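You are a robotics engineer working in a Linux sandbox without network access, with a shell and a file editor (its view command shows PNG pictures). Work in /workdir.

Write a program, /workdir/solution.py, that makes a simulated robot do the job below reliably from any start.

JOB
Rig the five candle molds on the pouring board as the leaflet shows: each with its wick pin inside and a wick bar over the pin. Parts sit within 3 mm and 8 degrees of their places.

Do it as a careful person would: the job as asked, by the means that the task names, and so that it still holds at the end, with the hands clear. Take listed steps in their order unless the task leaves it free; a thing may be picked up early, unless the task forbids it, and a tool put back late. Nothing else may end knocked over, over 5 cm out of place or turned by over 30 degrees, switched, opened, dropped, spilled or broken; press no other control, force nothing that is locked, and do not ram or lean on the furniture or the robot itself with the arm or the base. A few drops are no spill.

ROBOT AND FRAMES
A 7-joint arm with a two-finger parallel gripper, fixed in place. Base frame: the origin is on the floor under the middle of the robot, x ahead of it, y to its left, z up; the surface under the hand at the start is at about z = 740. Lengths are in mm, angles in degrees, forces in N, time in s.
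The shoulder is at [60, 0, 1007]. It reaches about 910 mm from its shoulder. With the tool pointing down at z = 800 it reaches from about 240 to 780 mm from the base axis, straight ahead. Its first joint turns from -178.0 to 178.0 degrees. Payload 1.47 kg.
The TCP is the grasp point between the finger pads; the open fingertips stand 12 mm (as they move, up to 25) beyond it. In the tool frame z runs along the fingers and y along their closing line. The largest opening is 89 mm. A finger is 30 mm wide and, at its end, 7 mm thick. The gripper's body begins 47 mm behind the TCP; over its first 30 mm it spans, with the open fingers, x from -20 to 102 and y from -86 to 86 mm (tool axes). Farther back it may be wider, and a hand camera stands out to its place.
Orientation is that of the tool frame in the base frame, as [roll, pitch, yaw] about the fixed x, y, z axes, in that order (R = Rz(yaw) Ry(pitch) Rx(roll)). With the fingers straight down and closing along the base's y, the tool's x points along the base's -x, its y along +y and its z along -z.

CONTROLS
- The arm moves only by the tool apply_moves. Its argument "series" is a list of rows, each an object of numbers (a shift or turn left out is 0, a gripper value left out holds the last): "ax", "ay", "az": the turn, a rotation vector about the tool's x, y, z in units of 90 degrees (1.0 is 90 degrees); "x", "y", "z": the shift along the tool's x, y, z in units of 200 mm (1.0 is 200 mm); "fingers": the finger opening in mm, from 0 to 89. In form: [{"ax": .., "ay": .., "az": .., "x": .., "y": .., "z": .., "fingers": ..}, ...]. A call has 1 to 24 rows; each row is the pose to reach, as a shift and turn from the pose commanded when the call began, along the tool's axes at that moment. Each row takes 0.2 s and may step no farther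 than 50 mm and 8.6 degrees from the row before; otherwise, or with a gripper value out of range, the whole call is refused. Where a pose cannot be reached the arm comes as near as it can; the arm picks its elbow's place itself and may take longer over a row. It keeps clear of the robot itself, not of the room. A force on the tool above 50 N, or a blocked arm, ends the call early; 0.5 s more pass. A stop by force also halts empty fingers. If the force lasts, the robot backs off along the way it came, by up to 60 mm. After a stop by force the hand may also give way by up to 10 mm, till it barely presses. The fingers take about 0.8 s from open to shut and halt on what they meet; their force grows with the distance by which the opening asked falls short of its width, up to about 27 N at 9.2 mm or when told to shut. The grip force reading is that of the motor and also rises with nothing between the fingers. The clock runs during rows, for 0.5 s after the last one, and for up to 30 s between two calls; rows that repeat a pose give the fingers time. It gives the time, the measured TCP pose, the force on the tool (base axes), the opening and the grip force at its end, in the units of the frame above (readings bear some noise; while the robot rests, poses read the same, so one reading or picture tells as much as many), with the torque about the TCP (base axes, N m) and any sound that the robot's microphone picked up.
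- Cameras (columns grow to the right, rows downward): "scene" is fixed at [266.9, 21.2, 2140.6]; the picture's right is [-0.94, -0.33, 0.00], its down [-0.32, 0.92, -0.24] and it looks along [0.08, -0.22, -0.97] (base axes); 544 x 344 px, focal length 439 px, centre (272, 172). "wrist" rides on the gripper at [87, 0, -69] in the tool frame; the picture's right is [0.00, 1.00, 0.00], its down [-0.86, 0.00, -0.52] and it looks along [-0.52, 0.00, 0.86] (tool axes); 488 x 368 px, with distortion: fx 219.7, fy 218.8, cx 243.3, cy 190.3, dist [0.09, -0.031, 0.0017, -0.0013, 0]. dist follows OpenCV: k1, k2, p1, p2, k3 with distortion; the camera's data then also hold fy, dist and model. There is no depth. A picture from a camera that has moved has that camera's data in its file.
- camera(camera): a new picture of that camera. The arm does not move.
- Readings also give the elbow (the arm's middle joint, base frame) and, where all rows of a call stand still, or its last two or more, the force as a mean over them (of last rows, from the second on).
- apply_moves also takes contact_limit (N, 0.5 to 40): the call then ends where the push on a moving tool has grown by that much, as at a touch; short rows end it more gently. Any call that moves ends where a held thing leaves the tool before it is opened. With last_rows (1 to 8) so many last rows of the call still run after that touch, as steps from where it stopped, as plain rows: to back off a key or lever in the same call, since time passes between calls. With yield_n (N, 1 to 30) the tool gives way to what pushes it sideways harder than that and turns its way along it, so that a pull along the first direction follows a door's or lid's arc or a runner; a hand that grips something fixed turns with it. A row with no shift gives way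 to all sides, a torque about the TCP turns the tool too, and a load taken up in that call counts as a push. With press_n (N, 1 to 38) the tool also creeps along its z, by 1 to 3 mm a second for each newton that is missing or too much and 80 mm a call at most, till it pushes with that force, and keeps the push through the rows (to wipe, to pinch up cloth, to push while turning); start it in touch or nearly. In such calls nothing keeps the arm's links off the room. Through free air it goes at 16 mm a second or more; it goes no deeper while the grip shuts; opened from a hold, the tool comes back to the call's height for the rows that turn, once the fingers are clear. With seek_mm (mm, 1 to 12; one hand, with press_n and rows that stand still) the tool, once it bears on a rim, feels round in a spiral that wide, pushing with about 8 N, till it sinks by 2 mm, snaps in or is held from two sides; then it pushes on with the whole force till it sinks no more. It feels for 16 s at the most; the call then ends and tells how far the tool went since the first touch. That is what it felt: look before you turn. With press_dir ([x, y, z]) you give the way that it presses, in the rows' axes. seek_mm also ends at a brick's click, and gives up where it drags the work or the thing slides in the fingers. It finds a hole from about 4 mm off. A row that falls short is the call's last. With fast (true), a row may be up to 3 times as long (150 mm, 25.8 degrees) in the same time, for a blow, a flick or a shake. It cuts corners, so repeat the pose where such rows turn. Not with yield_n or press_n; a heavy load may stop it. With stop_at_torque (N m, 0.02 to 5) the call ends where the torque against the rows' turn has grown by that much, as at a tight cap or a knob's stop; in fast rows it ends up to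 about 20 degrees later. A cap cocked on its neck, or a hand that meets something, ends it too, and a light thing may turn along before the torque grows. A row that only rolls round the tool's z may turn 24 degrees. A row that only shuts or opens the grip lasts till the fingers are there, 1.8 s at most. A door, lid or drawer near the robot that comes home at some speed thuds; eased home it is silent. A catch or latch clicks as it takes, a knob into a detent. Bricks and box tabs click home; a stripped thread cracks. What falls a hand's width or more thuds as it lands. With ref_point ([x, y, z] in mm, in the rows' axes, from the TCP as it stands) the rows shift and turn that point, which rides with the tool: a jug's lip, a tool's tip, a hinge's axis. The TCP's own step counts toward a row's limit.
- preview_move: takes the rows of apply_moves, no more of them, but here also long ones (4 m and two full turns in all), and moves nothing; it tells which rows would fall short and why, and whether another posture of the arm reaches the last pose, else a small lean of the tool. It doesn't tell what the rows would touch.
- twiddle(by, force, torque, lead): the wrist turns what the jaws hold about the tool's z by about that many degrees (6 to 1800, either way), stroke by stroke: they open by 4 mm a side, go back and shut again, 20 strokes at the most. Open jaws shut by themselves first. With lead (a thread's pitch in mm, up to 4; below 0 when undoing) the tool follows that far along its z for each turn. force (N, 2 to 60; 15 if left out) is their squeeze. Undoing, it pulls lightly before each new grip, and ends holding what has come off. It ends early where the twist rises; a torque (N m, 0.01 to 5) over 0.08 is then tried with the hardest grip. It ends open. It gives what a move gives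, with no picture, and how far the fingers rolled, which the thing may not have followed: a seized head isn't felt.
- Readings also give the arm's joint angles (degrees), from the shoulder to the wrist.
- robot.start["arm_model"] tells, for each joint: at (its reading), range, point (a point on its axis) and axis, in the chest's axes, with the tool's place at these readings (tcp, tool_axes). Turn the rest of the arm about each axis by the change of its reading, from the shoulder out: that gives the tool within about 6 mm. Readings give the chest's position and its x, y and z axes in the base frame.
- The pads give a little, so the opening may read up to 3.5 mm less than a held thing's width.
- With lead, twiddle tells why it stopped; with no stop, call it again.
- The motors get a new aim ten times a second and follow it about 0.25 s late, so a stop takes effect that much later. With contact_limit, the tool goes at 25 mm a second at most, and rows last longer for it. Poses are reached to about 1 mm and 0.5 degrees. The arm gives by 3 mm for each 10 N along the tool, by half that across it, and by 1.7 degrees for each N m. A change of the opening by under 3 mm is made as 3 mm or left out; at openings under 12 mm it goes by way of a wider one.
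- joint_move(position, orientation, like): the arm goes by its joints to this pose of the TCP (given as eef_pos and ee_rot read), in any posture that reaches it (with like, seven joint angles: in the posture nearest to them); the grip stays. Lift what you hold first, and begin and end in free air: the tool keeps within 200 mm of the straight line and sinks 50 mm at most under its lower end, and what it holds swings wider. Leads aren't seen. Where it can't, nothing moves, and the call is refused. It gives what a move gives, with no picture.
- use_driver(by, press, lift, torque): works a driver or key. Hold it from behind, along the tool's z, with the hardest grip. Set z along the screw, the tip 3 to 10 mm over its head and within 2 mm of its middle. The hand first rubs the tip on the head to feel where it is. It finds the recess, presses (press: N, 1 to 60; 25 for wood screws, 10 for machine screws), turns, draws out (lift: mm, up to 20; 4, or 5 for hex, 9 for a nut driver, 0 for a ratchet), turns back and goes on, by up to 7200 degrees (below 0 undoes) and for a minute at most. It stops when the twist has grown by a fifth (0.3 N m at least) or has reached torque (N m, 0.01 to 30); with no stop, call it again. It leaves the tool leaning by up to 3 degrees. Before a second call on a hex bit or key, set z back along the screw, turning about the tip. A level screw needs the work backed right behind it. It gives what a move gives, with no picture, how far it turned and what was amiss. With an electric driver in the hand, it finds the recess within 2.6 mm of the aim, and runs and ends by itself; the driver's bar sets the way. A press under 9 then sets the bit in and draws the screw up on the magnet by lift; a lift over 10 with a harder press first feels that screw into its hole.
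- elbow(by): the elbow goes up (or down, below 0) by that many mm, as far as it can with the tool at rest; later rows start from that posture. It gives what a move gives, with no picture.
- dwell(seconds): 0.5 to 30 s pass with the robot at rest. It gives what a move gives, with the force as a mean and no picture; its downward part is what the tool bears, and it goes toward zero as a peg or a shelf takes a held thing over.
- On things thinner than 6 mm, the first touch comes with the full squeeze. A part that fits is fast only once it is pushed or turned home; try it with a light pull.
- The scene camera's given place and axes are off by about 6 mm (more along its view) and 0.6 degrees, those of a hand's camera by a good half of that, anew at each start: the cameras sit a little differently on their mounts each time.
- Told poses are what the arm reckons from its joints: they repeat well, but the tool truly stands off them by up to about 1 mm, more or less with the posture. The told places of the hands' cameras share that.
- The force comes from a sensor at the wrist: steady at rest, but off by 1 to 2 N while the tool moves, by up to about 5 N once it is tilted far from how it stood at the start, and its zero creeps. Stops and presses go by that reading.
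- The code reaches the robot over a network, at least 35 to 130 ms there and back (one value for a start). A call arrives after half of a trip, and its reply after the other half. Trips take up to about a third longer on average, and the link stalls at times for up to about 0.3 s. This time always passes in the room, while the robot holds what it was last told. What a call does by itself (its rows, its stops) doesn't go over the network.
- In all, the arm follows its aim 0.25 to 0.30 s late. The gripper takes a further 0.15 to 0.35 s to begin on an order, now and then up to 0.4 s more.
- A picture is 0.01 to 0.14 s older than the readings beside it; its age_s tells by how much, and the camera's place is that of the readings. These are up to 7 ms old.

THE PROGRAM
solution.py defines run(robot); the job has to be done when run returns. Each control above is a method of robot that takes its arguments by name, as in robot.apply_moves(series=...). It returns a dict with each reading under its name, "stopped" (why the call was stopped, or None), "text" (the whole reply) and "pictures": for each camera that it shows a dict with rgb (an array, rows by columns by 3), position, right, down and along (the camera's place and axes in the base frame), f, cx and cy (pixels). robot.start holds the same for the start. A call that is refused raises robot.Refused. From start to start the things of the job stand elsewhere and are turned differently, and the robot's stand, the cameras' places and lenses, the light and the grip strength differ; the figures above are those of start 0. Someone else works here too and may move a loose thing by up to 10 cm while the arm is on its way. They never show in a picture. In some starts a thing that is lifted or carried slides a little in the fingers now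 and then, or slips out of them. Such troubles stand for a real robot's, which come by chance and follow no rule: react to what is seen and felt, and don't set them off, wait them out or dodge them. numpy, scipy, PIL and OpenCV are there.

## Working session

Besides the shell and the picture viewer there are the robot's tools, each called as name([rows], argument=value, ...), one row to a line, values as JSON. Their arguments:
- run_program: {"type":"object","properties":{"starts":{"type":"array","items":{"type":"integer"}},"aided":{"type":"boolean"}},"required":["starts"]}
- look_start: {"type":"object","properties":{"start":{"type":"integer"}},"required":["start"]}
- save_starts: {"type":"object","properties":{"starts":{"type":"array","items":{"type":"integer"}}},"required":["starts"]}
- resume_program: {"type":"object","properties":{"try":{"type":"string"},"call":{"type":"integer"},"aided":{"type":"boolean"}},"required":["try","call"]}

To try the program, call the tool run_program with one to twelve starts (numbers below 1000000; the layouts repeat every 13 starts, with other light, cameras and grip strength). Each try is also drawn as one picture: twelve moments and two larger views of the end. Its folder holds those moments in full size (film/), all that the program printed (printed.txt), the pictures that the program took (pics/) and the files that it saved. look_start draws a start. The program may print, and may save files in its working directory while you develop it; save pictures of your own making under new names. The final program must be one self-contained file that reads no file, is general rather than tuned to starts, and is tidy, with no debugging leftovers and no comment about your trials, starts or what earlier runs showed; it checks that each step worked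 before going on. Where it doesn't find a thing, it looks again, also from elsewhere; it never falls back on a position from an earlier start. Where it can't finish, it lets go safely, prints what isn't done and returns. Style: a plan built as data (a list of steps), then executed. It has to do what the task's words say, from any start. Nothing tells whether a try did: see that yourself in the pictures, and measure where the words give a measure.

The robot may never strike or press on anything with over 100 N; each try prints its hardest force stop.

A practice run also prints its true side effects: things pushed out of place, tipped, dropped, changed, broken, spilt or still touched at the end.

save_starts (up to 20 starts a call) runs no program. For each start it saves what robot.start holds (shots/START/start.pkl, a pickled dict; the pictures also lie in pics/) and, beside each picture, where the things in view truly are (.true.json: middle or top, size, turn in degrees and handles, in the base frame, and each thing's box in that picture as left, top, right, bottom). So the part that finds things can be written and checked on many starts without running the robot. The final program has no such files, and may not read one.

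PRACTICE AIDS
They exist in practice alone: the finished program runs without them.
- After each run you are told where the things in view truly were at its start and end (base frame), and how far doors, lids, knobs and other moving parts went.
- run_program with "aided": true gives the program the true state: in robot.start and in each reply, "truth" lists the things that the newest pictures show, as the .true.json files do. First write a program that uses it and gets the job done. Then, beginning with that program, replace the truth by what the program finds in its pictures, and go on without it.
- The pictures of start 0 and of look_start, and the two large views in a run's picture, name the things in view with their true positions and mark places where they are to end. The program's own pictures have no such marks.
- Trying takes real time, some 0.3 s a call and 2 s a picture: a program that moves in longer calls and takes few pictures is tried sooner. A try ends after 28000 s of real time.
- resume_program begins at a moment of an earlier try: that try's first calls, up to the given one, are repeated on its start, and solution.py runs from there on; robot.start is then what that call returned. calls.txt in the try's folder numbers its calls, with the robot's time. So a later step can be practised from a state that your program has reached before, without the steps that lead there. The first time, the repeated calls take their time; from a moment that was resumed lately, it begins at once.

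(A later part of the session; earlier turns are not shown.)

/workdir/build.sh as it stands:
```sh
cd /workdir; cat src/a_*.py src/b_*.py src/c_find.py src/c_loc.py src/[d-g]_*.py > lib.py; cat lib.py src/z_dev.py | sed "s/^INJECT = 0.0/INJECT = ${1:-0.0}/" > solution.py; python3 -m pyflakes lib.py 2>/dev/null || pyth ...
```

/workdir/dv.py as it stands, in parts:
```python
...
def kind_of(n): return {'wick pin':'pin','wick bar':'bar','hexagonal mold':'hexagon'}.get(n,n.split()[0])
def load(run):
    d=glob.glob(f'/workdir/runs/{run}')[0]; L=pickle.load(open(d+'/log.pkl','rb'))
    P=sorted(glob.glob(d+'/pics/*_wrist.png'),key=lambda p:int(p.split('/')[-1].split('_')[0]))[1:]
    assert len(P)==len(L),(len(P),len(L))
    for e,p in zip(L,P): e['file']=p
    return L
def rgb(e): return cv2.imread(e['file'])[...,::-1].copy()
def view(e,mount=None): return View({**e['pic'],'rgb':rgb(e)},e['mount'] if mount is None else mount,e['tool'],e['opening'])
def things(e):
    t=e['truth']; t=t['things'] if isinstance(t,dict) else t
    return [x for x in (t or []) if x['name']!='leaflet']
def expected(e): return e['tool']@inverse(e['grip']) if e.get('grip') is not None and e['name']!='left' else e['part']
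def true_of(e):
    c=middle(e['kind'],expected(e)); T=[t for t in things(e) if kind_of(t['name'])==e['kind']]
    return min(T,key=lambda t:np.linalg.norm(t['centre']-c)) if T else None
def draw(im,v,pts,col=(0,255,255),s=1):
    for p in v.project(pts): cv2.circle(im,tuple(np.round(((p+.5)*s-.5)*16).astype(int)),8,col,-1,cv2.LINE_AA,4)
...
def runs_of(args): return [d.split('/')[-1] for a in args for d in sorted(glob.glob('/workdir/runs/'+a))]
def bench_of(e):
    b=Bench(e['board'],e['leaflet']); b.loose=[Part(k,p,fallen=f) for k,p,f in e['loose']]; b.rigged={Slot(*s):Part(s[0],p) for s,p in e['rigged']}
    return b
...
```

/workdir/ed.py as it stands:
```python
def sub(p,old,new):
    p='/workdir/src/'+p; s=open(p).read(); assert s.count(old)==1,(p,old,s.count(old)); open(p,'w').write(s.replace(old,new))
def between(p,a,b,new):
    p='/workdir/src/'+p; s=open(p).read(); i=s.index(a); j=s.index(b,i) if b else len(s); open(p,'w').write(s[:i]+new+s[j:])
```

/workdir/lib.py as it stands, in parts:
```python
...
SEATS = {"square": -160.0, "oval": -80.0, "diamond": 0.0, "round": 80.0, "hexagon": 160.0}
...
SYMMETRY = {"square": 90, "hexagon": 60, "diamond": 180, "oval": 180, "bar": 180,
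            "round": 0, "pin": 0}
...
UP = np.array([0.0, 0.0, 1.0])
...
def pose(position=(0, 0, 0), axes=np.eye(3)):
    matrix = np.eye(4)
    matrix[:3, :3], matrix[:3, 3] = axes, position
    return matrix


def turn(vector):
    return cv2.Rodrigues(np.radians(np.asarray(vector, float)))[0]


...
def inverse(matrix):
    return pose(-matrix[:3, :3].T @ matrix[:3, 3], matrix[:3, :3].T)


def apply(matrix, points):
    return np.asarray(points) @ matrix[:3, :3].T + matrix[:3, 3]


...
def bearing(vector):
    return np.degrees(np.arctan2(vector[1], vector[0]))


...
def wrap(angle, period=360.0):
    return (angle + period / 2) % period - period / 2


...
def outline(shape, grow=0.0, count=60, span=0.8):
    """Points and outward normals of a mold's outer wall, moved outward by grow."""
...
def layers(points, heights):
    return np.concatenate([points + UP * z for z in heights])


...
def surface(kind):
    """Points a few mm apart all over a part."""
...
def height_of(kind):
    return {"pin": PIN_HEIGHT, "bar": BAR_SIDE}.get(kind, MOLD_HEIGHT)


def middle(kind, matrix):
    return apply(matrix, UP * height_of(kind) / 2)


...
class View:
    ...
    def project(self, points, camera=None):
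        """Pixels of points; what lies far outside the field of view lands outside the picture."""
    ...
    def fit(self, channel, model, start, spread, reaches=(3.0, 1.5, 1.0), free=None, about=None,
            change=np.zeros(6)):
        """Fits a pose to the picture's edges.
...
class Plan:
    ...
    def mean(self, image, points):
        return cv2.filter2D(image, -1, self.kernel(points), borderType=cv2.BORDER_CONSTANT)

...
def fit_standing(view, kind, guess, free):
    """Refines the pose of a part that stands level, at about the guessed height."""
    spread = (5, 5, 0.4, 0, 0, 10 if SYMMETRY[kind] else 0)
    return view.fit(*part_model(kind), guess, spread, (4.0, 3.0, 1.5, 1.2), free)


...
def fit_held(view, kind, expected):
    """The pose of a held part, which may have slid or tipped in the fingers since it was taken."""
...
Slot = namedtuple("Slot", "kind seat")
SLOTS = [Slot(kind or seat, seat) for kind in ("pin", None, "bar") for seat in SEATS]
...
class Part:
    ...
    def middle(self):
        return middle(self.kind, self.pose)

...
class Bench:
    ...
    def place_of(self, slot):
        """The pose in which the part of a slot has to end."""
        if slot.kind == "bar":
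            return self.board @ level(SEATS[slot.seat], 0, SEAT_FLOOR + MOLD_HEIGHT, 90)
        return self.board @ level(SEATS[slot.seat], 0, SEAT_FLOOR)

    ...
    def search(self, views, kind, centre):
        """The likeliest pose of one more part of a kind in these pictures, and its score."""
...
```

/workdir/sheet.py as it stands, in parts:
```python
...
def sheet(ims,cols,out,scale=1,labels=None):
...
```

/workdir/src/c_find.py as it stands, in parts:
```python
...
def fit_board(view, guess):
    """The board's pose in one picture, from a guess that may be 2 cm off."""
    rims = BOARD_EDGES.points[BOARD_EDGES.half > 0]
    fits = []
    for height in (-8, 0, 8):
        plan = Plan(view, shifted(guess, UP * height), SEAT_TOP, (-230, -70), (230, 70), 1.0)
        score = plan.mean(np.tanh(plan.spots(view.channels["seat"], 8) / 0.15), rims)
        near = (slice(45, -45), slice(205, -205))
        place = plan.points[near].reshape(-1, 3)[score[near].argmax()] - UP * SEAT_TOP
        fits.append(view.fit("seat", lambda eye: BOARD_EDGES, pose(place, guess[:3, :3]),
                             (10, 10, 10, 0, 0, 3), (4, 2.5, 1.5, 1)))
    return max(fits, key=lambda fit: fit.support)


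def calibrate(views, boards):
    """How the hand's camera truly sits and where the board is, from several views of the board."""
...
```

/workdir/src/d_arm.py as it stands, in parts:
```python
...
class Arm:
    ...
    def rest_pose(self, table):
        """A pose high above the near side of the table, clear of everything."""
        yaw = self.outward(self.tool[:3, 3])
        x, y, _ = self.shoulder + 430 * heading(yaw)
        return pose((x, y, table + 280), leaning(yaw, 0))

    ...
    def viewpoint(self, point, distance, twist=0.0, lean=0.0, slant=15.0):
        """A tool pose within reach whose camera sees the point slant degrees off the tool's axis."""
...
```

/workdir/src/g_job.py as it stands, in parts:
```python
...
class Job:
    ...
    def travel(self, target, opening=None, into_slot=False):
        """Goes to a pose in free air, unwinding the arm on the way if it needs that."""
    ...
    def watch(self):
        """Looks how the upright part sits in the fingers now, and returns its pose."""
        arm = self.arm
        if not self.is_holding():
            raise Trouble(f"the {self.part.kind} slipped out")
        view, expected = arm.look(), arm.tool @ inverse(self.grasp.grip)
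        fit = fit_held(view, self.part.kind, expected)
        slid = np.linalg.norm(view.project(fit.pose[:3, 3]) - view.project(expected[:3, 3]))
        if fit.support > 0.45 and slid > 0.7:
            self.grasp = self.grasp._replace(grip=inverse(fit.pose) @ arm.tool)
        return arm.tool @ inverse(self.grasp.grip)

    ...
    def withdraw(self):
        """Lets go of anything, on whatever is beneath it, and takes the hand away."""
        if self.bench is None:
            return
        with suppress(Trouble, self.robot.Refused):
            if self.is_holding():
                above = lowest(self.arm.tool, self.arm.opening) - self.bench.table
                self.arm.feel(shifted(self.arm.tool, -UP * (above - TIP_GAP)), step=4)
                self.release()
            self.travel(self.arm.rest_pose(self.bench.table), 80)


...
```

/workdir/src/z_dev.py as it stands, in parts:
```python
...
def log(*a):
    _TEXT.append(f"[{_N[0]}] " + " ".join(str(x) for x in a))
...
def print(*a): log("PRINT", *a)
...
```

View /workdir/runs/016_start107/film.png

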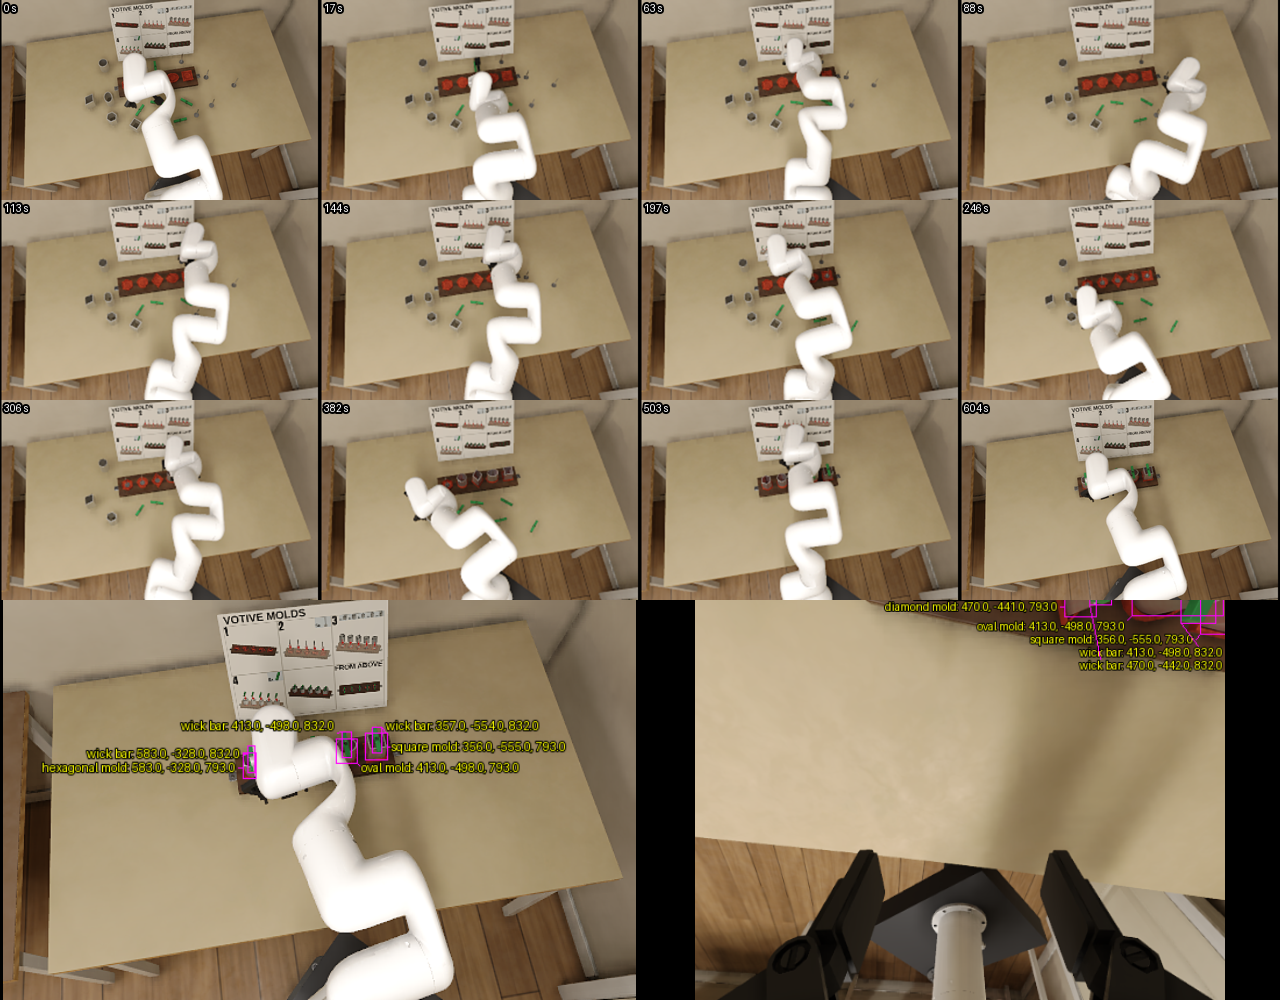

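```bash
cd /workdir && python - <<'E'
from ed import *
sub('g_job.py','''            self.travel(self.arm.rest_pose(self.bench.table), 80)''','''            self.travel(self.arm.viewpoint(apply(self.bench.board, UP * 60), 330, 0, 40, 10), 80)''')
E
sh build.sh; cat > j1.py <<'E'
# true end state from the last logged truths; sheet of an end view for each run
from dv import *
ims=[];labs=[]
for r in runs_of(sys.argv[1:]):
    L=load(r); b=bench_of(L[-1]); T={}
    for e in L[-8:]:
        for t in things(e): T[tuple(t['centre'])]=t
    out=[];worst=[0,0,0];n=0
    for s in SLOTS:
        g=b.place_of(s); c=middle(s.kind,g); m=[t for t in T.values() if kind_of(t['name'])==s.kind and np.linalg.norm(t['centre']-c)<20]
        if not m: out.append(s.kind+':'+s.seat[:3]); continue
        t=m[-1]; n+=1; d=t['centre']-c; y=abs(wrap(t['yaw']-bearing(g[:3,0]),SYMMETRY[s.kind])) if SYMMETRY[s.kind] else 0
        worst=np.maximum(worst,[np.hypot(*d[:2]),abs(d[2]),y])
    print(r,n,'seen; worst xy,z,yaw',np.round(worst,1),'unseen',out if n else 'ALL')
    e=L[-4]; ims.append(rgb(e)[:260]); labs.append(r)
sheet(ims,3,'v/a.png',1,labs)
E
python j1.py '016_*'
```

```text
016_start100 0 seen; worst xy,z,yaw [0 0 0] unseen ALL
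016_start101 15 seen; worst xy,z,yaw [1.7 0.3 0.1] unseen []
016_start102 15 seen; worst xy,z,yaw [1.  0.4 1. ] unseen []
016_start103 15 seen; worst xy,z,yaw [1.4 2.  0. ] unseen []
016_start104 0 seen; worst xy,z,yaw [0 0 0] unseen ALL
016_start105 12 seen; worst xy,z,yaw [2.6 0.6 0. ] unseen ['pin:hex', 'hexagon:hex', 'bar:hex']
016_start106 15 seen; worst xy,z,yaw [1.2 0.5 1. ] unseen []
016_start107 15 seen; worst xy,z,yaw [1.4 0.7 1. ] unseen []
016_start108 15 seen; worst xy,z,yaw [0.6 0.4 1. ] unseen []
016_start109 15 seen; worst xy,z,yaw [1.9 0.9 0.1] unseen []
016_start110 15 seen; worst xy,z,yaw [1.4 0.8 0. ] unseen []
016_start111 0 seen; worst xy,z,yaw [0 0 0] unseen ALL
```

View /workdir/v/a.png

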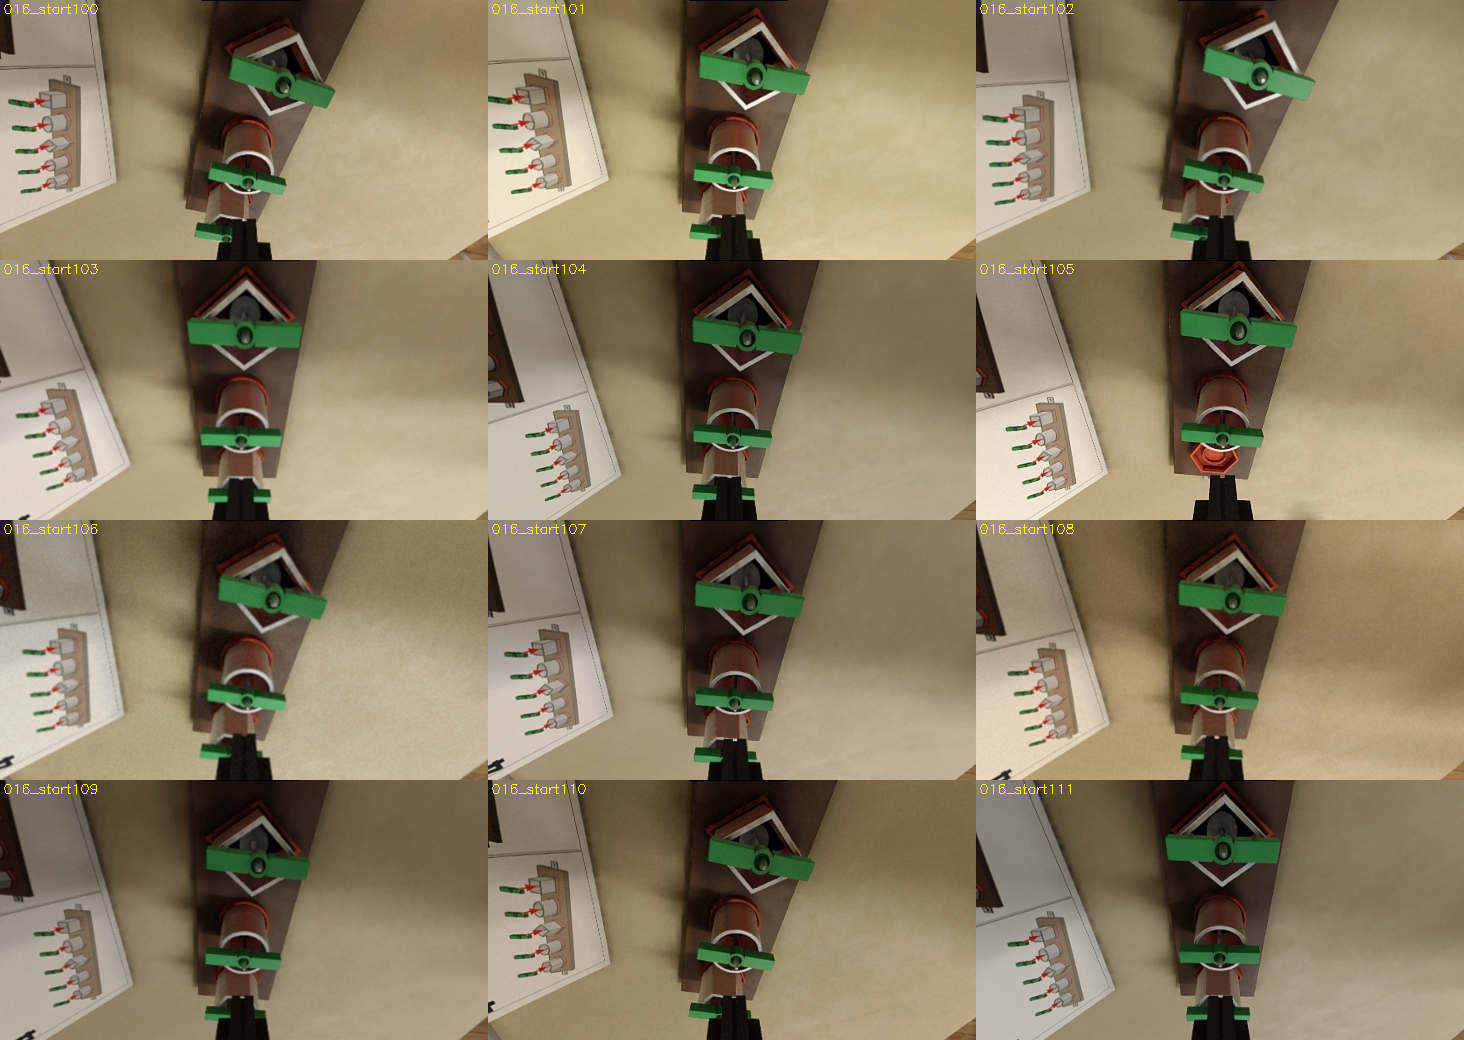

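```bash
cd /workdir && python - <<'E'
from dv import *
for r in runs_of(['016_*','015_*','014_*','013_*']):
    L=load(r); z=[i for i,e in enumerate(L) if e['truth'] is not None and not (e['truth']['things'] if isinstance(e['truth'],dict) else e['truth'])]
    if z: print(r,'empty from',L[z[0]]['n'],L[z[0]]['name'][:16],'prev',L[z[0]-1]['n'],'count',len(z),'of',len(L)-z[0], 'index',z[0],'time',L[z[0]]['reading']['time'])
    else: print(r,'never',len(L),L[-1]['reading']['time'])
L=load('016_start100'); print(str(L[-1]['truth'])[:300]); print(str(L[20]['truth'])[:700])
E
cat runs/016_start100/printed.txt | tail -5
```

```text
016_start100 empty from 277 look_around<g prev 262 count 60 of 65 index 95 time 572.0
016_start101 never 136 647.6
016_start102 never 130 646.5
016_start103 never 140 672.6
016_start104 empty from 479 put_in<rig prev 475 count 9 of 9 index 167 time 921.5
016_start105 never 184 1207.7
016_start106 never 138 666.0
016_start107 never 130 599.8
016_start108 empty from 257 put_in<rig prev 253 count 34 of 58 index 93 time 508.7
016_start109 never 136 651.1
016_start110 never 126 584.2
016_start111 empty from 319 put_in<rig prev 315 count 50 of 51 index 114 time 615.1
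015_start10 never 342 1673.2
015_start11 empty from 895 look_around<g prev 883 count 219 of 219 index 354 time 1881.5
015_start12 empty from 293 look_around<g prev 279 count 129 of 189 index 104 time 572.7
015_start13 never 339 2361.2
[205] PRINT round in the round seat: stopped in row 8: the held thing left the tool; the commanded pose is now
[253] PRINT round in the round seat: stopped in row 8: the held thing left the tool; the commanded pose is now
[449] PRINT All five molds are rigged.Traceback (most recent call last):
  File "<stdin>", line 3, in <module>
  File "/workdir/dv.py", line 5, in load
    d=glob.glob(f'/workdir/runs/{run}')[0]; L=pickle.load(open(d+'/log.pkl','rb'))
                                                          ~~~~^^^^^^^^^^^^^^^^^^^
FileNotFoundError: [Errno 2] No such file or directory: '/workdir/runs/014_start5/log.pkl'
```

```bash
cd /workdir && python - <<'E'
from dv import *
for r,a,b in (('016_start108',190,380),('016_start100',255,449),('016_start111',285,455),('016_start104',465,497)):
    L=load(r); print(r,' '.join(f"{e['n']}{e['name'][0]}{e['name'][1]}:{len(things(e))}" for e in L if a<e['n']<b))
L=load('016_start108'); print([e['truth'] for e in L if e['n']==257])
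for e in L:
    if e['n'] in (229,231,253,251,247) or e is L[-1]: print(e['n'],[{k:v for k,v in t.items() if k not in('box','seen_by')} for t in things(e) if 'diamond' in t['name']])
E
awk -F'[][]' '$2>=228 && $2<=262' runs/016_start108/log.txt | cut -c1-120
```

```text
016_start108 193lo:15 195lo:15 197lo:15 199lo:15 202lo:15 204lo:15 206lo:15 208lo:15 221lo:15 223lo:15 227lo:15 229lo:15 232lo:15 234lo:15 236lo:15 238lo:15 240co:15 243fi:15 245fi:15 248wa:15 250wa:15 253wa:15 257pu:0 259co:0 262fi:0 264fi:0 267wa:0 269wa:0 272wa:0 276pu:0 278co:0 281fi:0 283fi:0 286wa:0 288wa:0 291wa:0 295pu:0 297co:0 300fi:0 302fi:0 305wa:0 307wa:0 311wa:0 315pu:0 317co:0 320fi:0 322fi:0 325wa:0 327wa:0 331wa:0 335pu:0 337co:0 340fi:0 342fi:0 345wa:0 347wa:0 351wa:15 355pu:15 357co:15 360fi:15 362fi:15 365wa:15 367wa:15 371wa:15 375pu:15 377co:15
016_start100 256lo:14 258lo:14 260lo:14 262lo:14 277lo:0 279lo:0 281lo:0 283lo:0 286lo:0 288lo:0 290lo:0 294lo:0 296co:0 299fi:0 301fi:14 304wa:15 306wa:14 309wa:14 313pu:0 315co:0 318fi:0 320fi:0 323wa:0 325wa:0 328wa:0 332pu:0 334co:0 337fi:0 339fi:0 342wa:0 344wa:0 348wa:0 352pu:0 354co:0 357fi:0 359fi:0 362wa:0 364wa:0 367wa:0 371pu:0 373co:0 376fi:0 378fi:0 381wa:0 383wa:0 387wa:0 391pu:0 393co:0 396fi:0 398fi:0 401wa:0 403wa:0 407wa:14 411pu:0 413co:0 416fi:0 418fi:0 421wa:0 423wa:0 427wa:0 431pu:0 433lo:0 435lo:0 437lo:0 439lo:0 442lo:0 444lo:0 446lo:0 448lo:0
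016_start111 287lo:14 289lo:15 292lo:15 296lo:15 298lo:15 300lo:15 302co:14 305fi:14 307fi:14 310wa:15 312wa:15 315wa:15 319pu:0 321co:0 324fi:0 326fi:0 329wa:0 331wa:0 334wa:0 338pu:0 340co:0 343fi:0 345fi:0 348wa:0 350wa:0 354wa:0 358pu:0 360co:0 363fi:0 365fi:0 368wa:0 370wa:0 374wa:0 378pu:0 380co:0 383fi:0 385fi:0 388wa:0 390wa:0 394wa:0 398pu:0 400co:0 403fi:0 405fi:0 408wa:0 410wa:0 414wa:15 418pu:0 420co:0 423fi:0 425fi:0 428wa:0 430wa:0 433wa:0 437pu:0 439lo:0 441lo:0 443lo:0 445lo:0 448lo:0 450lo:0 452lo:0 454lo:0
016_start104 467fi:14 470wa:14 472wa:14 475wa:14 479pu:0 481lo:0 483lo:0 485lo:0 487lo:0 490lo:0 492lo:0 494lo:0 496lo:0
[[]]
229 [{'name': 'diamond mold', 'centre': [517.0, 290.0, 772.0], 'size': [51.0, 70.0, 65.0], 'yaw': 39.0, 'tilt': 180, 'foot_top_z': [740.0, 805.0]}]
253 [{'name': 'diamond mold', 'centre': [644.0, -30.0, 794.0], 'size': [51.0, 70.0, 65.0], 'yaw': 90.0, 'tilt': 180, 'foot_top_z': [761.0, 826.0]}]
412 [{'name': 'diamond mold', 'centre': [644.0, -30.0, 793.0], 'size': [51.0, 70.0, 65.0], 'yaw': 90.0, 'tilt': 180, 'foot_top_z': [761.0, 826.0]}]
[229]   search diamond 4 1.46 [320, 127, 33] 0
[229]   missing [] fallen [] rigged 7 leads []
[229] STEP take stock
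[229]  around [414, 66, 20]
[238]   missing [] fallen [] rigged 7 leads []
[238] STEP diamond in the diamond seat
[238]  pick diamond@[320, 127, 32] [-47.  -0.  10.   0.] 41 True
[246]   closed 40.9
[252]   lower 0.1 [39.  0.  9.  0.] [0.6, -0.5, 0.5]
[257] STEP round in the round seat
[257]  pick round@[328, -151, 32] [ -7.   0. -30.   0.] 48 True
```

```bash
cd /workdir && python - <<'E'
from dv import *
ims=[];labs=[]
def crop(e,p,h=50,s=4):
    v=view(e); u=v.project(np.array(p,float)).round().astype(int); im=cv2.copyMakeBorder(rgb(e),h,h,h,h,0)
    return cv2.resize(im[u[1]:u[1]+2*h,u[0]:u[0]+2*h],(380,380),interpolation=cv2.INTER_CUBIC)
for r,kind in (('016_start108','diamond'),('016_start104','bar'),('016_start105','bar')):
    L=load(r); got={0:0,180:0}
    for e in L:
        if e['name'].startswith(('fit_in','confirm')):
            T=[t for t in things(e) if kind_of(t['name'])==kind]
            if not T: continue
            t=min(T,key=lambda t:np.linalg.norm(t['centre']-e['tool'][:3,3]))
            if np.linalg.norm((t['centre']-e['tool'][:3,3])[:2])<50:
                k=180 if t.get('tilt',0)>150 else 0
                if got[k]<(2 if r!='016_start105' else 0)+(r=='016_start105' and k==180)*2 and e['name'].startswith('fit_in'):
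                    got[k]+=1; ims.append(crop(e,t['centre']+UP*(height_of(kind)/2-(20 if kind!='bar' else 0)),100 if kind!='bar' else 70)); labs.append(f"{r[4:]} {e['n']} tilt {t.get('tilt',0)}")
sheet(ims,4,'v/a.png',1,labs)
E
```

```text
(no output)
```

View /workdir/v/a.png

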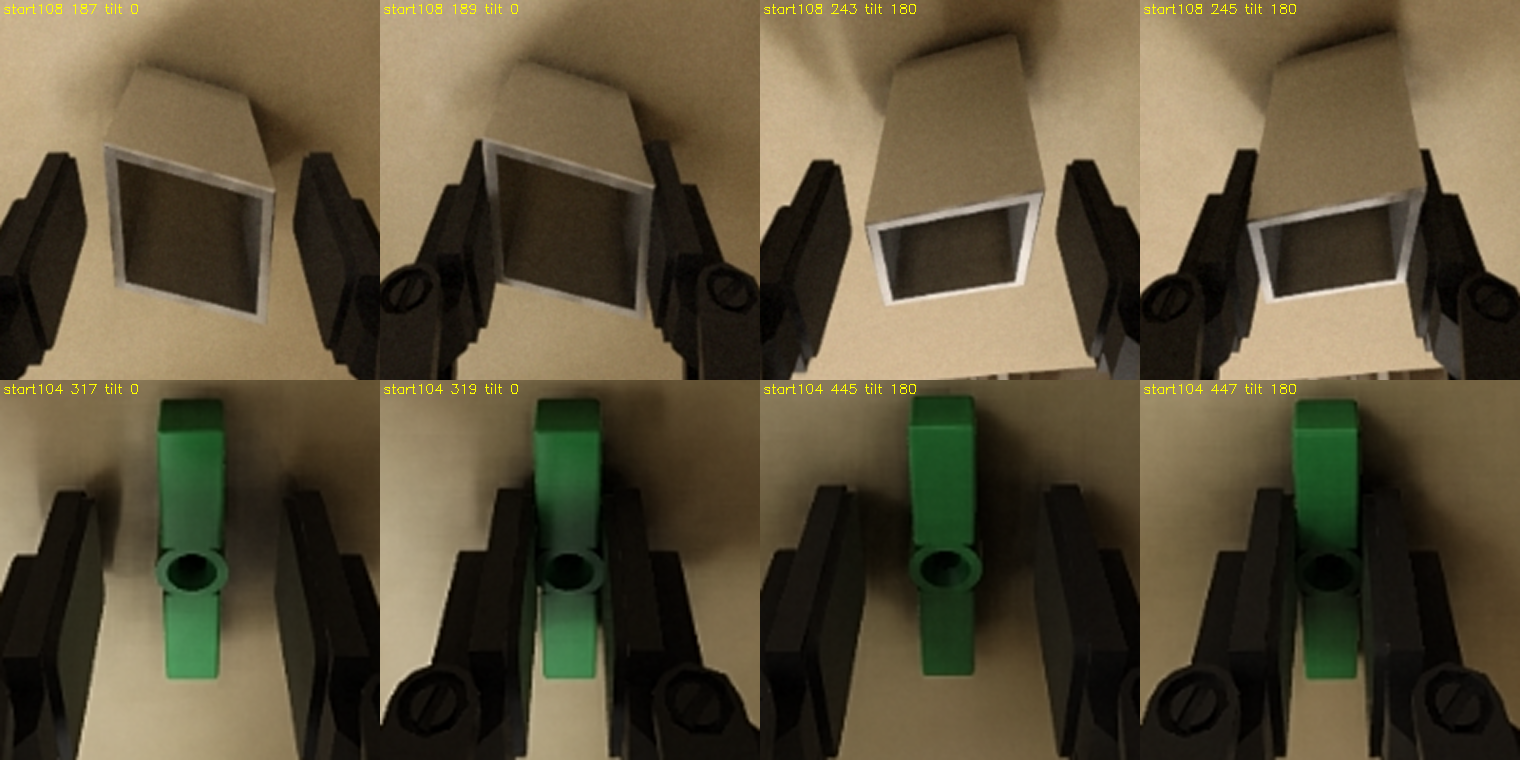

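```bash
cd /workdir && cat > j2.py <<'E'
from dv import *
for r in runs_of(sys.argv[1:]):
    try: L=load(r)
    except: continue
    b=bench_of(L[-1]); B=inverse(b.board); last={}
    for e in L:
        for t in things(e):
            for s in SLOTS:
                c=middle(s.kind,b.place_of(s))
                if kind_of(t['name'])==s.kind and np.linalg.norm(t['centre']-c)<6: last[s]=B[:3,:3]@(t['centre']-c)
    M=[last[s] for s in SLOTS[5:10] if s in last]
    if not M: continue
    m=np.mean(M,0); f=lambda S:' '.join(f'{(last[s]-m)[0]:+.1f},{(last[s]-m)[1]:+.1f}' for s in S if s in last)
    print(r[:3],r[9:],'board',m.round(1),'| bars',f(SLOTS[10:]),'| pin max',max(np.hypot(*(last[s]-m)[:2]) for s in SLOTS[:5] if s in last).round(1))
E
python j2.py '016_*' '015_*' '012_*' '013_*'; awk -F'[][]' '$2>=466 && $2<=490' runs/016_start105/log.txt | cut -c1-120
```

```text
016 100 board [-0.3 -0.  -0.7] | bars -0.4,+0.3 +0.2,+0.3 +0.1,-0.4 -0.7,-0.4 | pin max 1.1
016 101 board [ 0.6 -0.8 -0.3] | bars +0.0,-0.8 -0.0,+0.3 -0.0,+0.4 +1.0,+0.5 +1.0,+0.6 | pin max 1.1
016 102 board [-0.  -0.3 -0.4] | bars +0.2,-0.2 -0.8,-0.2 +0.2,-0.2 +0.2,-0.2 +0.2,-0.2 | pin max 0.8
016 103 board [-0.1 -0.4 -2. ] | bars -0.4,-0.4 +0.2,-0.3 +0.1,-1.0 +0.0,-0.2 +0.7,-0.2 | pin max 0.7
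016 104 board [-0.7 -0.6 -0.2] | bars +0.9,+0.1 +0.1,+0.1 -0.0,+0.8 +0.6,+0.9 -0.2,-0.6 | pin max 1.0
016 105 board [ 0.3 -0.4 -0.6] | bars +0.1,-2.1 +0.8,-0.7 +0.7,+0.0 +0.6,+0.7 | pin max 0.9
016 106 board [-0.6  0.1  0. ] | bars +0.5,+0.0 +0.4,-0.7 +0.3,-0.0 +0.9,-0.0 +0.1,-0.0 | pin max 1.4
016 107 board [-0.7 -0.3  0.2] | bars +0.8,+0.1 -0.0,+0.0 -0.1,-0.7 -0.2,-0.0 +0.4,-0.1 | pin max 1.5
016 108 board [ 0.5 -0.2 -0.4] | bars +0.0,-0.1 +0.0,-0.1 +0.0,+0.0 -0.0,+0.1 -0.0,+0.1 | pin max 0.1
016 109 board [-1.2 -0.1  0.4] | bars +0.8,-0.0 -0.0,-0.1 +0.6,-0.3 +1.2,-0.4 +0.4,-0.6 | pin max 0.8
016 110 board [-0.1  0.4 -0.8] | bars +0.2,-0.1 +0.1,-0.7 -0.0,+0.0 -0.1,+0.7 -0.2,+0.1 | pin max 1.0
016 111 board [-0.5 -1.1 -0.1] | bars -0.1,+0.2 +0.5,+0.2 +0.4,-0.4 +0.3,+0.3 | pin max 1.1
015 10 board [-0.3  0.2 -0.8] | bars +0.0,+0.0 | pin max 0.0
015 11 board [ 0.8 -0.4 -0.5] | bars -0.0,+0.2 -1.0,+0.3 | pin max 1.3
015 12 board [-1.2  0.5 -0.5] | bars +0.6,-0.3 +0.5,+0.3 +0.4,-0.4 | pin max 0.7
015 13 board [-0.6  0.8 -0. ] | bars +0.1,-0.3 -0.7,-0.4 +0.5,-0.6 | pin max 0.7
012 0 board [ 0.5  0.5 -0.7] | bars +0.8,-0.6 -0.0,-0.4 -0.1,-1.0 +0.5,+0.6 -0.3,+0.7 | pin max 0.9
012 1 board [ 0.3 -0.9 -0.2] | bars +0.9,-1.4 +0.1,+0.1 +0.7,-1.3 +0.6,+0.9 +0.5,+0.2 | pin max 1.1
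012 2 board [-0.2 -0.8 -0.4] | bars +0.2,+0.0 -0.6,+0.0 +0.7,-0.7 -0.1,-0.7 +1.2,-0.0 | pin max 0.9
012 3 board [ 0.6 -0.5  0.6] | bars +0.6,-0.4 -0.2,-0.2 +0.4,-0.1 +0.3,+0.7 -0.5,-0.6 | pin max 1.2
012 7 board [-0.5  0.2 -0.4] | bars +0.1,-0.5 -0.0,+0.1 -0.1,-0.7 -0.2,-0.1 -0.3,+0.5 | pin max 1.1
012 9 board [0.2 0.  0.2] | bars -0.4,+0.3 +0.2,-1.1 +0.1,-0.4 +0.0,+0.3 +0.7,+0.3 | pin max 1.0
013 5 board [-0.7 -0.6  0.1] | bars  | pin max 1.2
013 6 board [ 0.  -0.2 -1.4] | bars +0.2,+0.2 +0.1,-0.5 -0.0,+1.7 -0.1,+1.0 +0.5,-0.4 | pin max 1.2
013 8 board [-0.   0.1 -0.5] | bars +0.0,-0.1 | pin max 0.1
[467]   missing [] fallen [] rigged 8 leads []
[467] STEP take stock
[467]  around [261, 119, 6]
[472]   unwound [-22.  -9.  -0. 118.  -0.  71.   0.] None 1024.6
[478]   missing [] fallen [] rigged 8 leads []
[478] STEP bar in the square seat
[478]  pick bar@[-307, 44, 6] [5. 0. 0. 0.] 15 True
[486]   closed 14.4
```

```bash
cd /workdir && python - <<'E'
from dv import *
L=load('016_start105'); ims=[];labs=[]
for e in L:
    if 482<e['n']<500:
        B=inverse(e['board']); T=[t for t in things(e) if kind_of(t['name'])=='bar']; t=min(T,key=lambda t:np.linalg.norm(t['centre']-e['tool'][:3,3]))
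        s=''
        if e['grip'] is not None:
            ex=e['tool']@inverse(e['grip']); v=view(e); f=fit_held(v,'bar',ex)
            s=f"exp {apply(B,middle('bar',ex)).round(1)} fit {apply(B,middle('bar',f.pose)).round(1)} {f.support:.2f}"
        print(e['n'],e['name'][:8],apply(B,t['centre']).round(1),t.get('tilt'),s)
b=bench_of(L[-1]); p=b.rigged[Slot('bar','square')]
for e in L[-8:]+[e for e in L if 494<e['n']<499]:
    v=view(e); f=fit_standing(v,'bar',p.pose,v.free); print(e['n'],(inverse(p.pose)@f.pose)[:2,3].round(1),round(f.support,2),round(f.seen,2),end=' | ')
E
```

```text
483 fit_in_f [-306.7   44.1    5.9] 0 
485 fit_in_f [-305.2   44.1    5.9] 0 
488 watch<pu [-159.6    0.3  134.9] 0 exp [-159.7    0.9  134.6] fit [-159.7    2.1  134.1] 0.95
490 watch<pu [-160.3   -1.8  120.9] 0 exp [-160.2   -0.2  119.9] fit [-160.4   -0.2  119.2] 0.95
494 watch<pu [-158.9   -1.8   91.9] 1 exp [-160.    -0.4   91. ] fit [-160.2   -0.3   90.9] 0.91
498 put_in<r [-159.6   -2.5   91.9] 0 
560 [-2.  -0.2] 0.91 1.0 | 562 [-2.2 -0.1] 0.83 1.0 | 564 [-3.  -0.2] 0.84 1.0 | 566 [-2.4  1. ] 0.87 0.39 | 569 [0. 0.] 0.0 0.0 | 571 [0. 0.] 0.0 0.0 | 573 [0. 0.] 0.0 0.04 | 575 [0. 0.] 0.0 0.0 | 498 [-2.   0.3] 0.92 1.0 | 
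```

```bash
cd /workdir && cat > w6.py <<'E'
from dv import *
from multiprocessing import Pool
def one(r):
    try: L=load(r)
    except: return []
    out=[]; first=None
    b=bench_of(L[-1]); 
    for i,e in enumerate(L):
        if not e['name'].startswith('watch'): first=None; continue
        if first is not None or not things(e): continue
        first=e; k=e['kind']; ex=e['tool']@inverse(e['grip']); v=view(e); f=fit_held(v,k,ex); t=true_of(e)
        if t is None: continue
        slid=np.linalg.norm(v.project(f.pose[:3,3])-v.project(ex[:3,3])); Y=turn(UP*(bearing(e['tool'][:3,1])+90))
        out.append((r,e['n'],k,f.support,slid,(middle(k,ex)-t['centre'])@Y,(middle(k,f.pose)-t['centre'])@Y))
    return out
if __name__=='__main__':
    with Pool(2) as P: R=sum(P.map(one,runs_of(sys.argv[1:])),[])
    pickle.dump(R,open('v/w6.pkl','wb'))
    for name,ks in (('pin',['pin']),('mold',list(SEATS)),('bar',['bar'])):
        for lo,hi in ((0,.7),(.7,1.2),(1.2,2),(2,3),(3,99)):
            S=[x for x in R if x[2] in ks and lo<=x[4]<hi and x[3]>.45]
            if S: print(name,lo,hi,len(S),'exp rms',np.sqrt(np.mean([x[5]**2 for x in S],0)).round(1),'fit rms',np.sqrt(np.mean([x[6]**2 for x in S],0)).round(1),'max',np.max([abs(x[6]) for x in S],0).round(1))
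        print(name,'low support',[(x[0][4:],x[1],round(x[3],2),x[5].round(1).tolist()) for x in R if x[2] in ks and x[3]<=.45])
E
python w6.py '016_*' '015_*' '012_*' '013_*'
```

```text
pin 0 0.7 96 exp rms [0.6 0.6 0.7] fit rms [0.6 0.6 0.9] max [1.6 1.4 4.8]
pin 0.7 1.2 16 exp rms [0.7 0.8 0.7] fit rms [0.7 0.8 1. ] max [1.  1.5 2. ]
pin 1.2 2 4 exp rms [0.9 0.7 2. ] fit rms [0.7 0.6 0.6] max [1.2 1.  0.9]
pin low support [('start102', 129, 0.0, [-0.2, 1.2, 0.1]), ('start103', 129, 0.0, [-0.5, -0.3, 0.6]), ('start108', 133, 0.0, [0.3, -0.2, -0.2]), ('start11', 555, 0.0, [0.2, -0.1, 0.9]), ('start12', 146, 0.0, [0.9, 1.0, 0.4])]
mold 0 0.7 65 exp rms [0.7 0.5 0.9] fit rms [0.7 0.5 0.8] max [1.5 1.  2. ]
mold 0.7 1.2 39 exp rms [1.  0.6 0.9] fit rms [0.7 0.5 1.1] max [1.5 1.4 3.5]
mold 1.2 2 8 exp rms [0.5 0.8 1. ] fit rms [0.6 0.7 4.1] max [ 1.  1. 11.]
mold 2 3 2 exp rms [0.2 1.7 4.6] fit rms [0.6 1.3 6.6] max [0.9 1.9 9.3]
mold low support [('start101', 171, np.float64(0.29), [-1.1, -1.4, -0.2])]
bar 0 0.7 52 exp rms [0.7 0.6 0.9] fit rms [1.1 0.6 1.4] max [2.1 1.5 2.8]
bar 0.7 1.2 39 exp rms [0.8 0.6 1.1] fit rms [1.2 0.5 1.5] max [2.3 1.1 3.5]
bar 1.2 2 14 exp rms [1.4 0.7 1. ] fit rms [1.8 0.5 1.9] max [3.3 1.1 3.5]
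bar 2 3 2 exp rms [2.7 0.3 1.5] fit rms [2.8 0.2 2.3] max [3.8 0.3 3.2]
bar low support [('start1', 38, 0.0, [2.7, -5.9, -0.1])]
```

```bash
cd /workdir && python - <<'E'
from dv import *
R=pickle.load(open('v/w6.pkl','rb')); ims=[];labs=[]
for r,n,k,s,slid,a,b in R:
    if (abs(a).max()>3 or abs(b).max()>3.4 or (s<.45 and k!='pin')):
        print(r,n,k,round(s,2),round(slid,1),a.round(1),b.round(1))
        e=[e for e in load(r) if e['n']==n][0]; v=view(e); ex=expected(e); f=fit_held(v,k,ex)
        im=cv2.resize(rgb(e),None,fx=2,fy=2,interpolation=cv2.INTER_CUBIC)
        if k in SEATS:
            P=layers(outline(k)[0],[0,65])
        else: P=surface(k)
        draw(im,v,apply(ex,P),(0,0,255),2); draw(im,v,apply(f.pose,P),(0,255,255),2)
        ims.append(im[150:650,270:700]); labs.append(f'{r} {n}')
sheet(ims[:8],4,'v/a.png',0.95,labs)
E
```

```text
016_start100 173 diamond 0.71 2.0 [-0.4  0.   1.2] [ -0.5  -1.  -11. ]
016_start101 171 oval 0.29 1.1 [-1.1 -1.4 -0.2] [-1.6 -1.2 -1.7]
016_start102 38 bar 0.96 1.7 [-2.7  0.5 -0.6] [-3.3  0.2 -3.5]
016_start109 129 pin 0.52 0.1 [ 0.2  0.8 -1.1] [ 0.2  0.8 -4.8]
016_start110 57 pin 0.95 1.9 [0.6 0.3 3.3] [0.4 0.4 0. ]
016_start110 171 diamond 0.51 1.3 [ 0.1  0.3 -0.3] [ 0.5  0.  -3.5]
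016_start111 38 bar 0.95 2.2 [-3.8  0.4 -0.5] [-3.8  0.3 -3.2]
012_start1 38 bar 0.0 0.7 [ 2.7 -5.9 -0.1] [ 2.8 -5.9 -1. ]
012_start2 154 square 0.52 1.1 [-0.4  0.   0.1] [-1.  -0.1 -3.5]
012_start2 212 round 0.57 2.4 [ 0.3 -0.3  6.5] [-0.1  0.3  0. ]
012_start3 266 bar 0.72 1.0 [-1.1 -0.7 -2.5] [-1.7 -0.3 -3.5]
012_start9 173 diamond 0.77 2.3 [ 0.1 -2.3 -0.6] [ 0.9 -1.9 -9.3]
```

View /workdir/v/a.png

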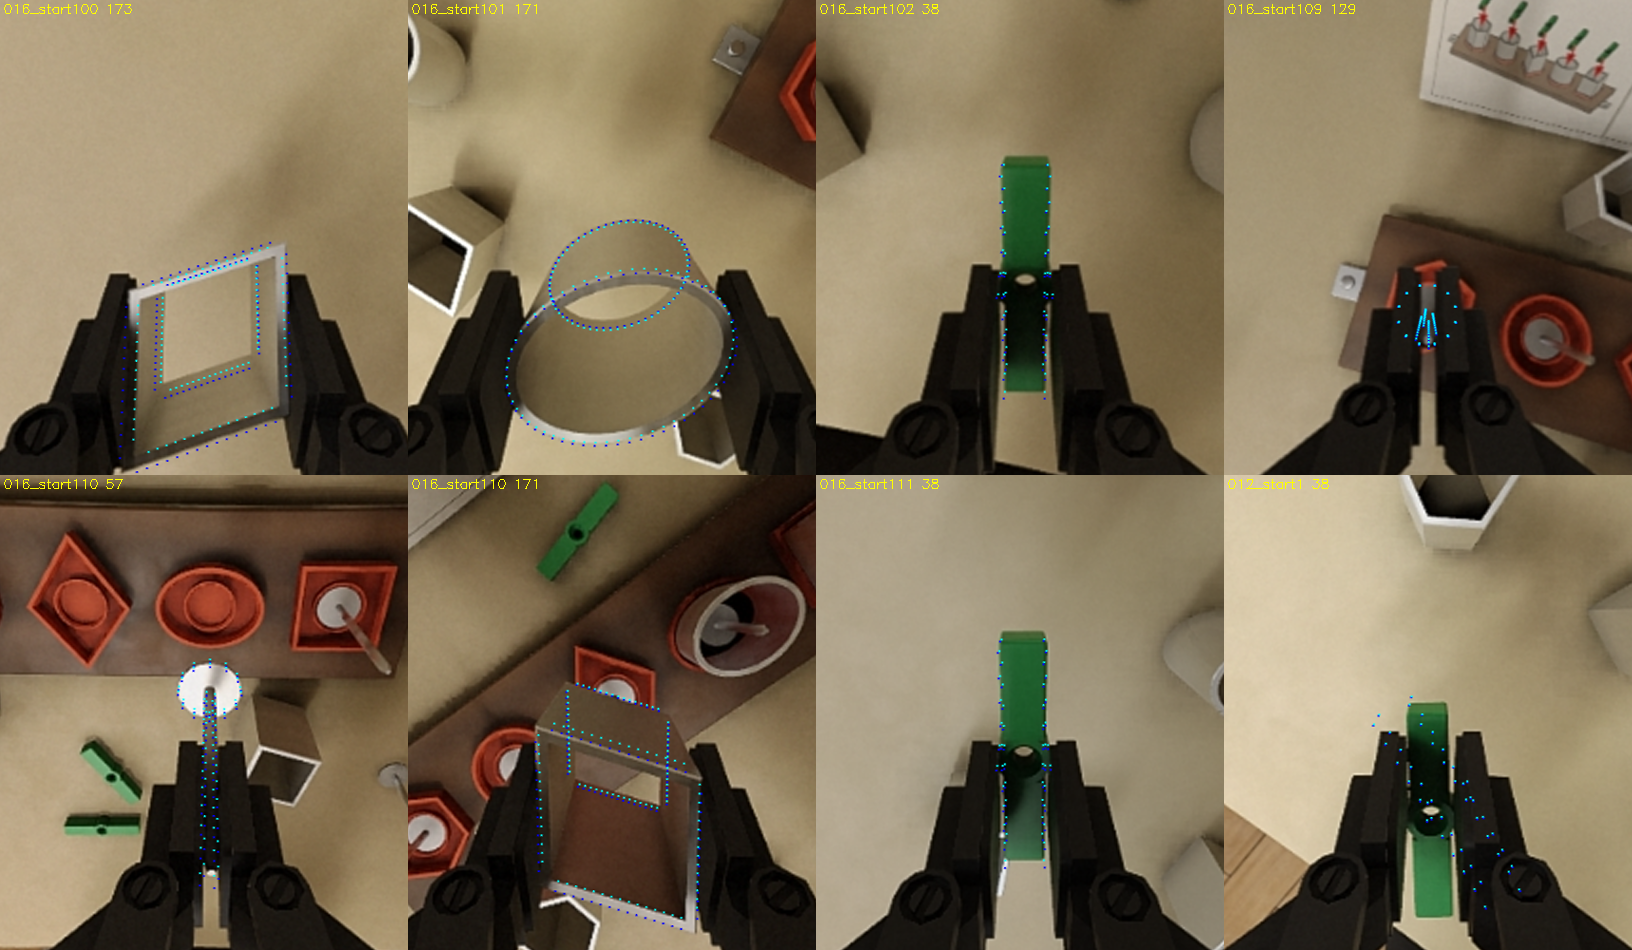

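```bash
cd /workdir && python - <<'E'
from ed import *
sub('c_find.py','''    return max(fits, key=lambda fit: fit.support)


def hole_shows''','''    # A slide is the rarer case, so it has to fit clearly better.
    return max(fits, key=lambda fit: fit.support - 0.02 * abs(fit.pose[2, 3] - expected[2, 3]))


def hole_shows''')
sub('g_job.py','if fit.support > 0.45 and slid > 0.7:','if fit.support > 0.45 and slid > (2.2 if self.part.kind == "bar" else 0.7):')
E
sh build.sh; python w6.py '016_*' '012_*' | grep -v low; cat > s1.py <<'E'
from dv import *
import re
for r in runs_of(sys.argv[1:]):
    try: T=open(f'runs/{r}/log.txt').read().split('\n')
    except: continue
    for i,l in enumerate(T):
        if 'PRINT' in l and 'left the tool' in l:
            pk=[x for x in T[:i] if ' pick ' in x and '@' in x][-1]; ar=[x for x in T[i:] if ' around ' in x][:1]
            se=[x for x in T[i:i+40] if 'search' in x and 'STEP' not in x and float(x.split()[4])>.85][:1]
            print(r[:3],r[9:],'inj' if 'inject' in l else 'NAT',re.search(r'row \d+',l).group() if 'row' in l else '',pk.split()[2]+''.join(pk.split()[3:5]),'stop',ar and ar[0][ar[0].index('around')+7:],'->',se and ' '.join(se[0].split()[5:]))
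E
python s1.py '016_*' '015_*' | grep NAT
```

```text
pin 0 0.7 70 exp rms [0.6 0.6 0.7] fit rms [0.6 0.6 1. ] max [1.6 1.2 4.8]
pin 0.7 1.2 13 exp rms [0.7 0.7 0.7] fit rms [0.7 0.7 1. ] max [1.  1.3 2. ]
pin 1.2 2 3 exp rms [0.5 0.7 2.3] fit rms [0.4 0.6 0.5] max [0.4 1.  0.9]
mold 0 0.7 50 exp rms [0.7 0.5 0.9] fit rms [0.6 0.5 0.8] max [1.5 1.  2. ]
mold 0.7 1.2 28 exp rms [1.1 0.6 0.9] fit rms [0.7 0.4 1.2] max [1.5 0.9 3.5]
mold 1.2 2 7 exp rms [0.5 0.9 0.9] fit rms [0.6 0.6 4.4] max [ 1.  1. 11.]
mold 2 3 2 exp rms [0.2 1.7 4.6] fit rms [0.6 1.3 6.6] max [0.9 1.9 9.3]
bar 0 0.7 42 exp rms [0.7 0.6 0.9] fit rms [1.2 0.6 1.4] max [2.1 1.3 2.8]
bar 0.7 1.2 32 exp rms [0.8 0.6 1.1] fit rms [1.2 0.5 1.4] max [2.3 1.1 3.5]
bar 1.2 2 11 exp rms [1.3 0.8 1.1] fit rms [1.7 0.5 1.8] max [3.3 1.1 3.5]
bar 2 3 2 exp rms [2.7 0.3 1.5] fit rms [2.8 0.2 2.3] max [3.8 0.3 3.2]
016 100 NAT row 8 round@[159,-92,33] stop [157, -89, 191] -> [191, -120, 25] 89
016 100 NAT row 8 round@[280,211,32] stop [279, 211, 193] -> [257, 194, 24] 90
016 104 NAT row 5 pin@[-161,-98,44] stop [-10, -96, 203] -> [0, -102, 10] 94
016 104 NAT row 4 bar@[-273,82,6] stop [-219, 86, 157] -> [-239, 67, 7] 90
016 104 NAT row 10 bar@[-318,234,6] stop [-14, 132, 155] -> [-86, 146, 5] 3
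016 105 NAT row 7 pin@[-231,-114,44] stop [-6, -101, 204] -> [-49, -47, 23] 77
016 105 NAT row 4 square@[225,177,32] stop [225, 177, 135] -> [225, 175, 32] 1
016 105 NAT row 9 bar@[440,130,6] stop [144, 116, 156] -> [252, 145, 13] 87
016 105 NAT row 4 bar@[252,145,13] stop [261, 150, 102] -> [261, 119, 5] 87
016 108 NAT row 8 diamond@[216,149,33] stop [215, 151, 193] -> [414, 66, 20] 90
016 111 NAT row 8 square@[94,227,32] stop [94, 227, 193] -> [108, 239, 32] 1
016 111 NAT row 10 round@[265,-201,33] stop [80, -21, 188] -> [1, -89, 24] 88
015 10 NAT row 4 pin@[-208,287,9] stop [-206, 297, 98] -> [-207, 288, 8] 99
015 10 NAT row 5 oval@[241,-89,32] stop [238, 67, 190] -> []
015 12 NAT row 5 pin@[-280,83,44] stop [-281, 82, 158] -> [-280, 82, 44] 0
015 12 NAT row 8 hexagon@[-146,203,32] stop [-146, 204, 194] -> [-147, 203, 32] 0
015 12 NAT row 6 bar@[-79,156,6] stop [-161, 21, 156] -> [-138, 104, 6] 3
015 12 NAT row 9 bar@[-126,107,6] stop [80, 15, 157] -> [73, 84, 8] 5
015 12 NAT row 8 bar@[-30,114,6] stop [-30, 114, 157] -> [-23, 74, 6] 2
015 12 NAT row 6 bar@[-94,156,6] stop [-93, 155, 127] -> [-94, 157, 6] 1
015 12 NAT row 5 bar@[159,0,93] stop [159, 172, 122] -> [167, 151, 7] 89
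015 13 NAT row 12 pin@[-171,331,8] stop [-200, 291, 67] -> [-178, 340, 8] 96
015 13 NAT row 6 square@[16,214,32] stop [16, 215, 172] -> [14, 211, 32] 1
015 13 NAT row 7 pin@[-195,299,9] stop [-199, 291, 122] -> [-182, 315, 9] 96Traceback (most recent call last):
  File "<stdin>", line 2, in <module>
  File "/workdir/ed.py", line 2, in sub
    p='/workdir/src/'+p; s=open(p).read(); assert s.count(old)==1,(p,old,s.count(old)); open(p,'w').write(s.replace(old,new))
                                                  ^^^^^^^^^^^^^^^
AssertionError: ('/workdir/src/c_find.py', '    return max(fits, key=lambda fit: fit.support)\n\n\ndef hole_shows', 0)
```

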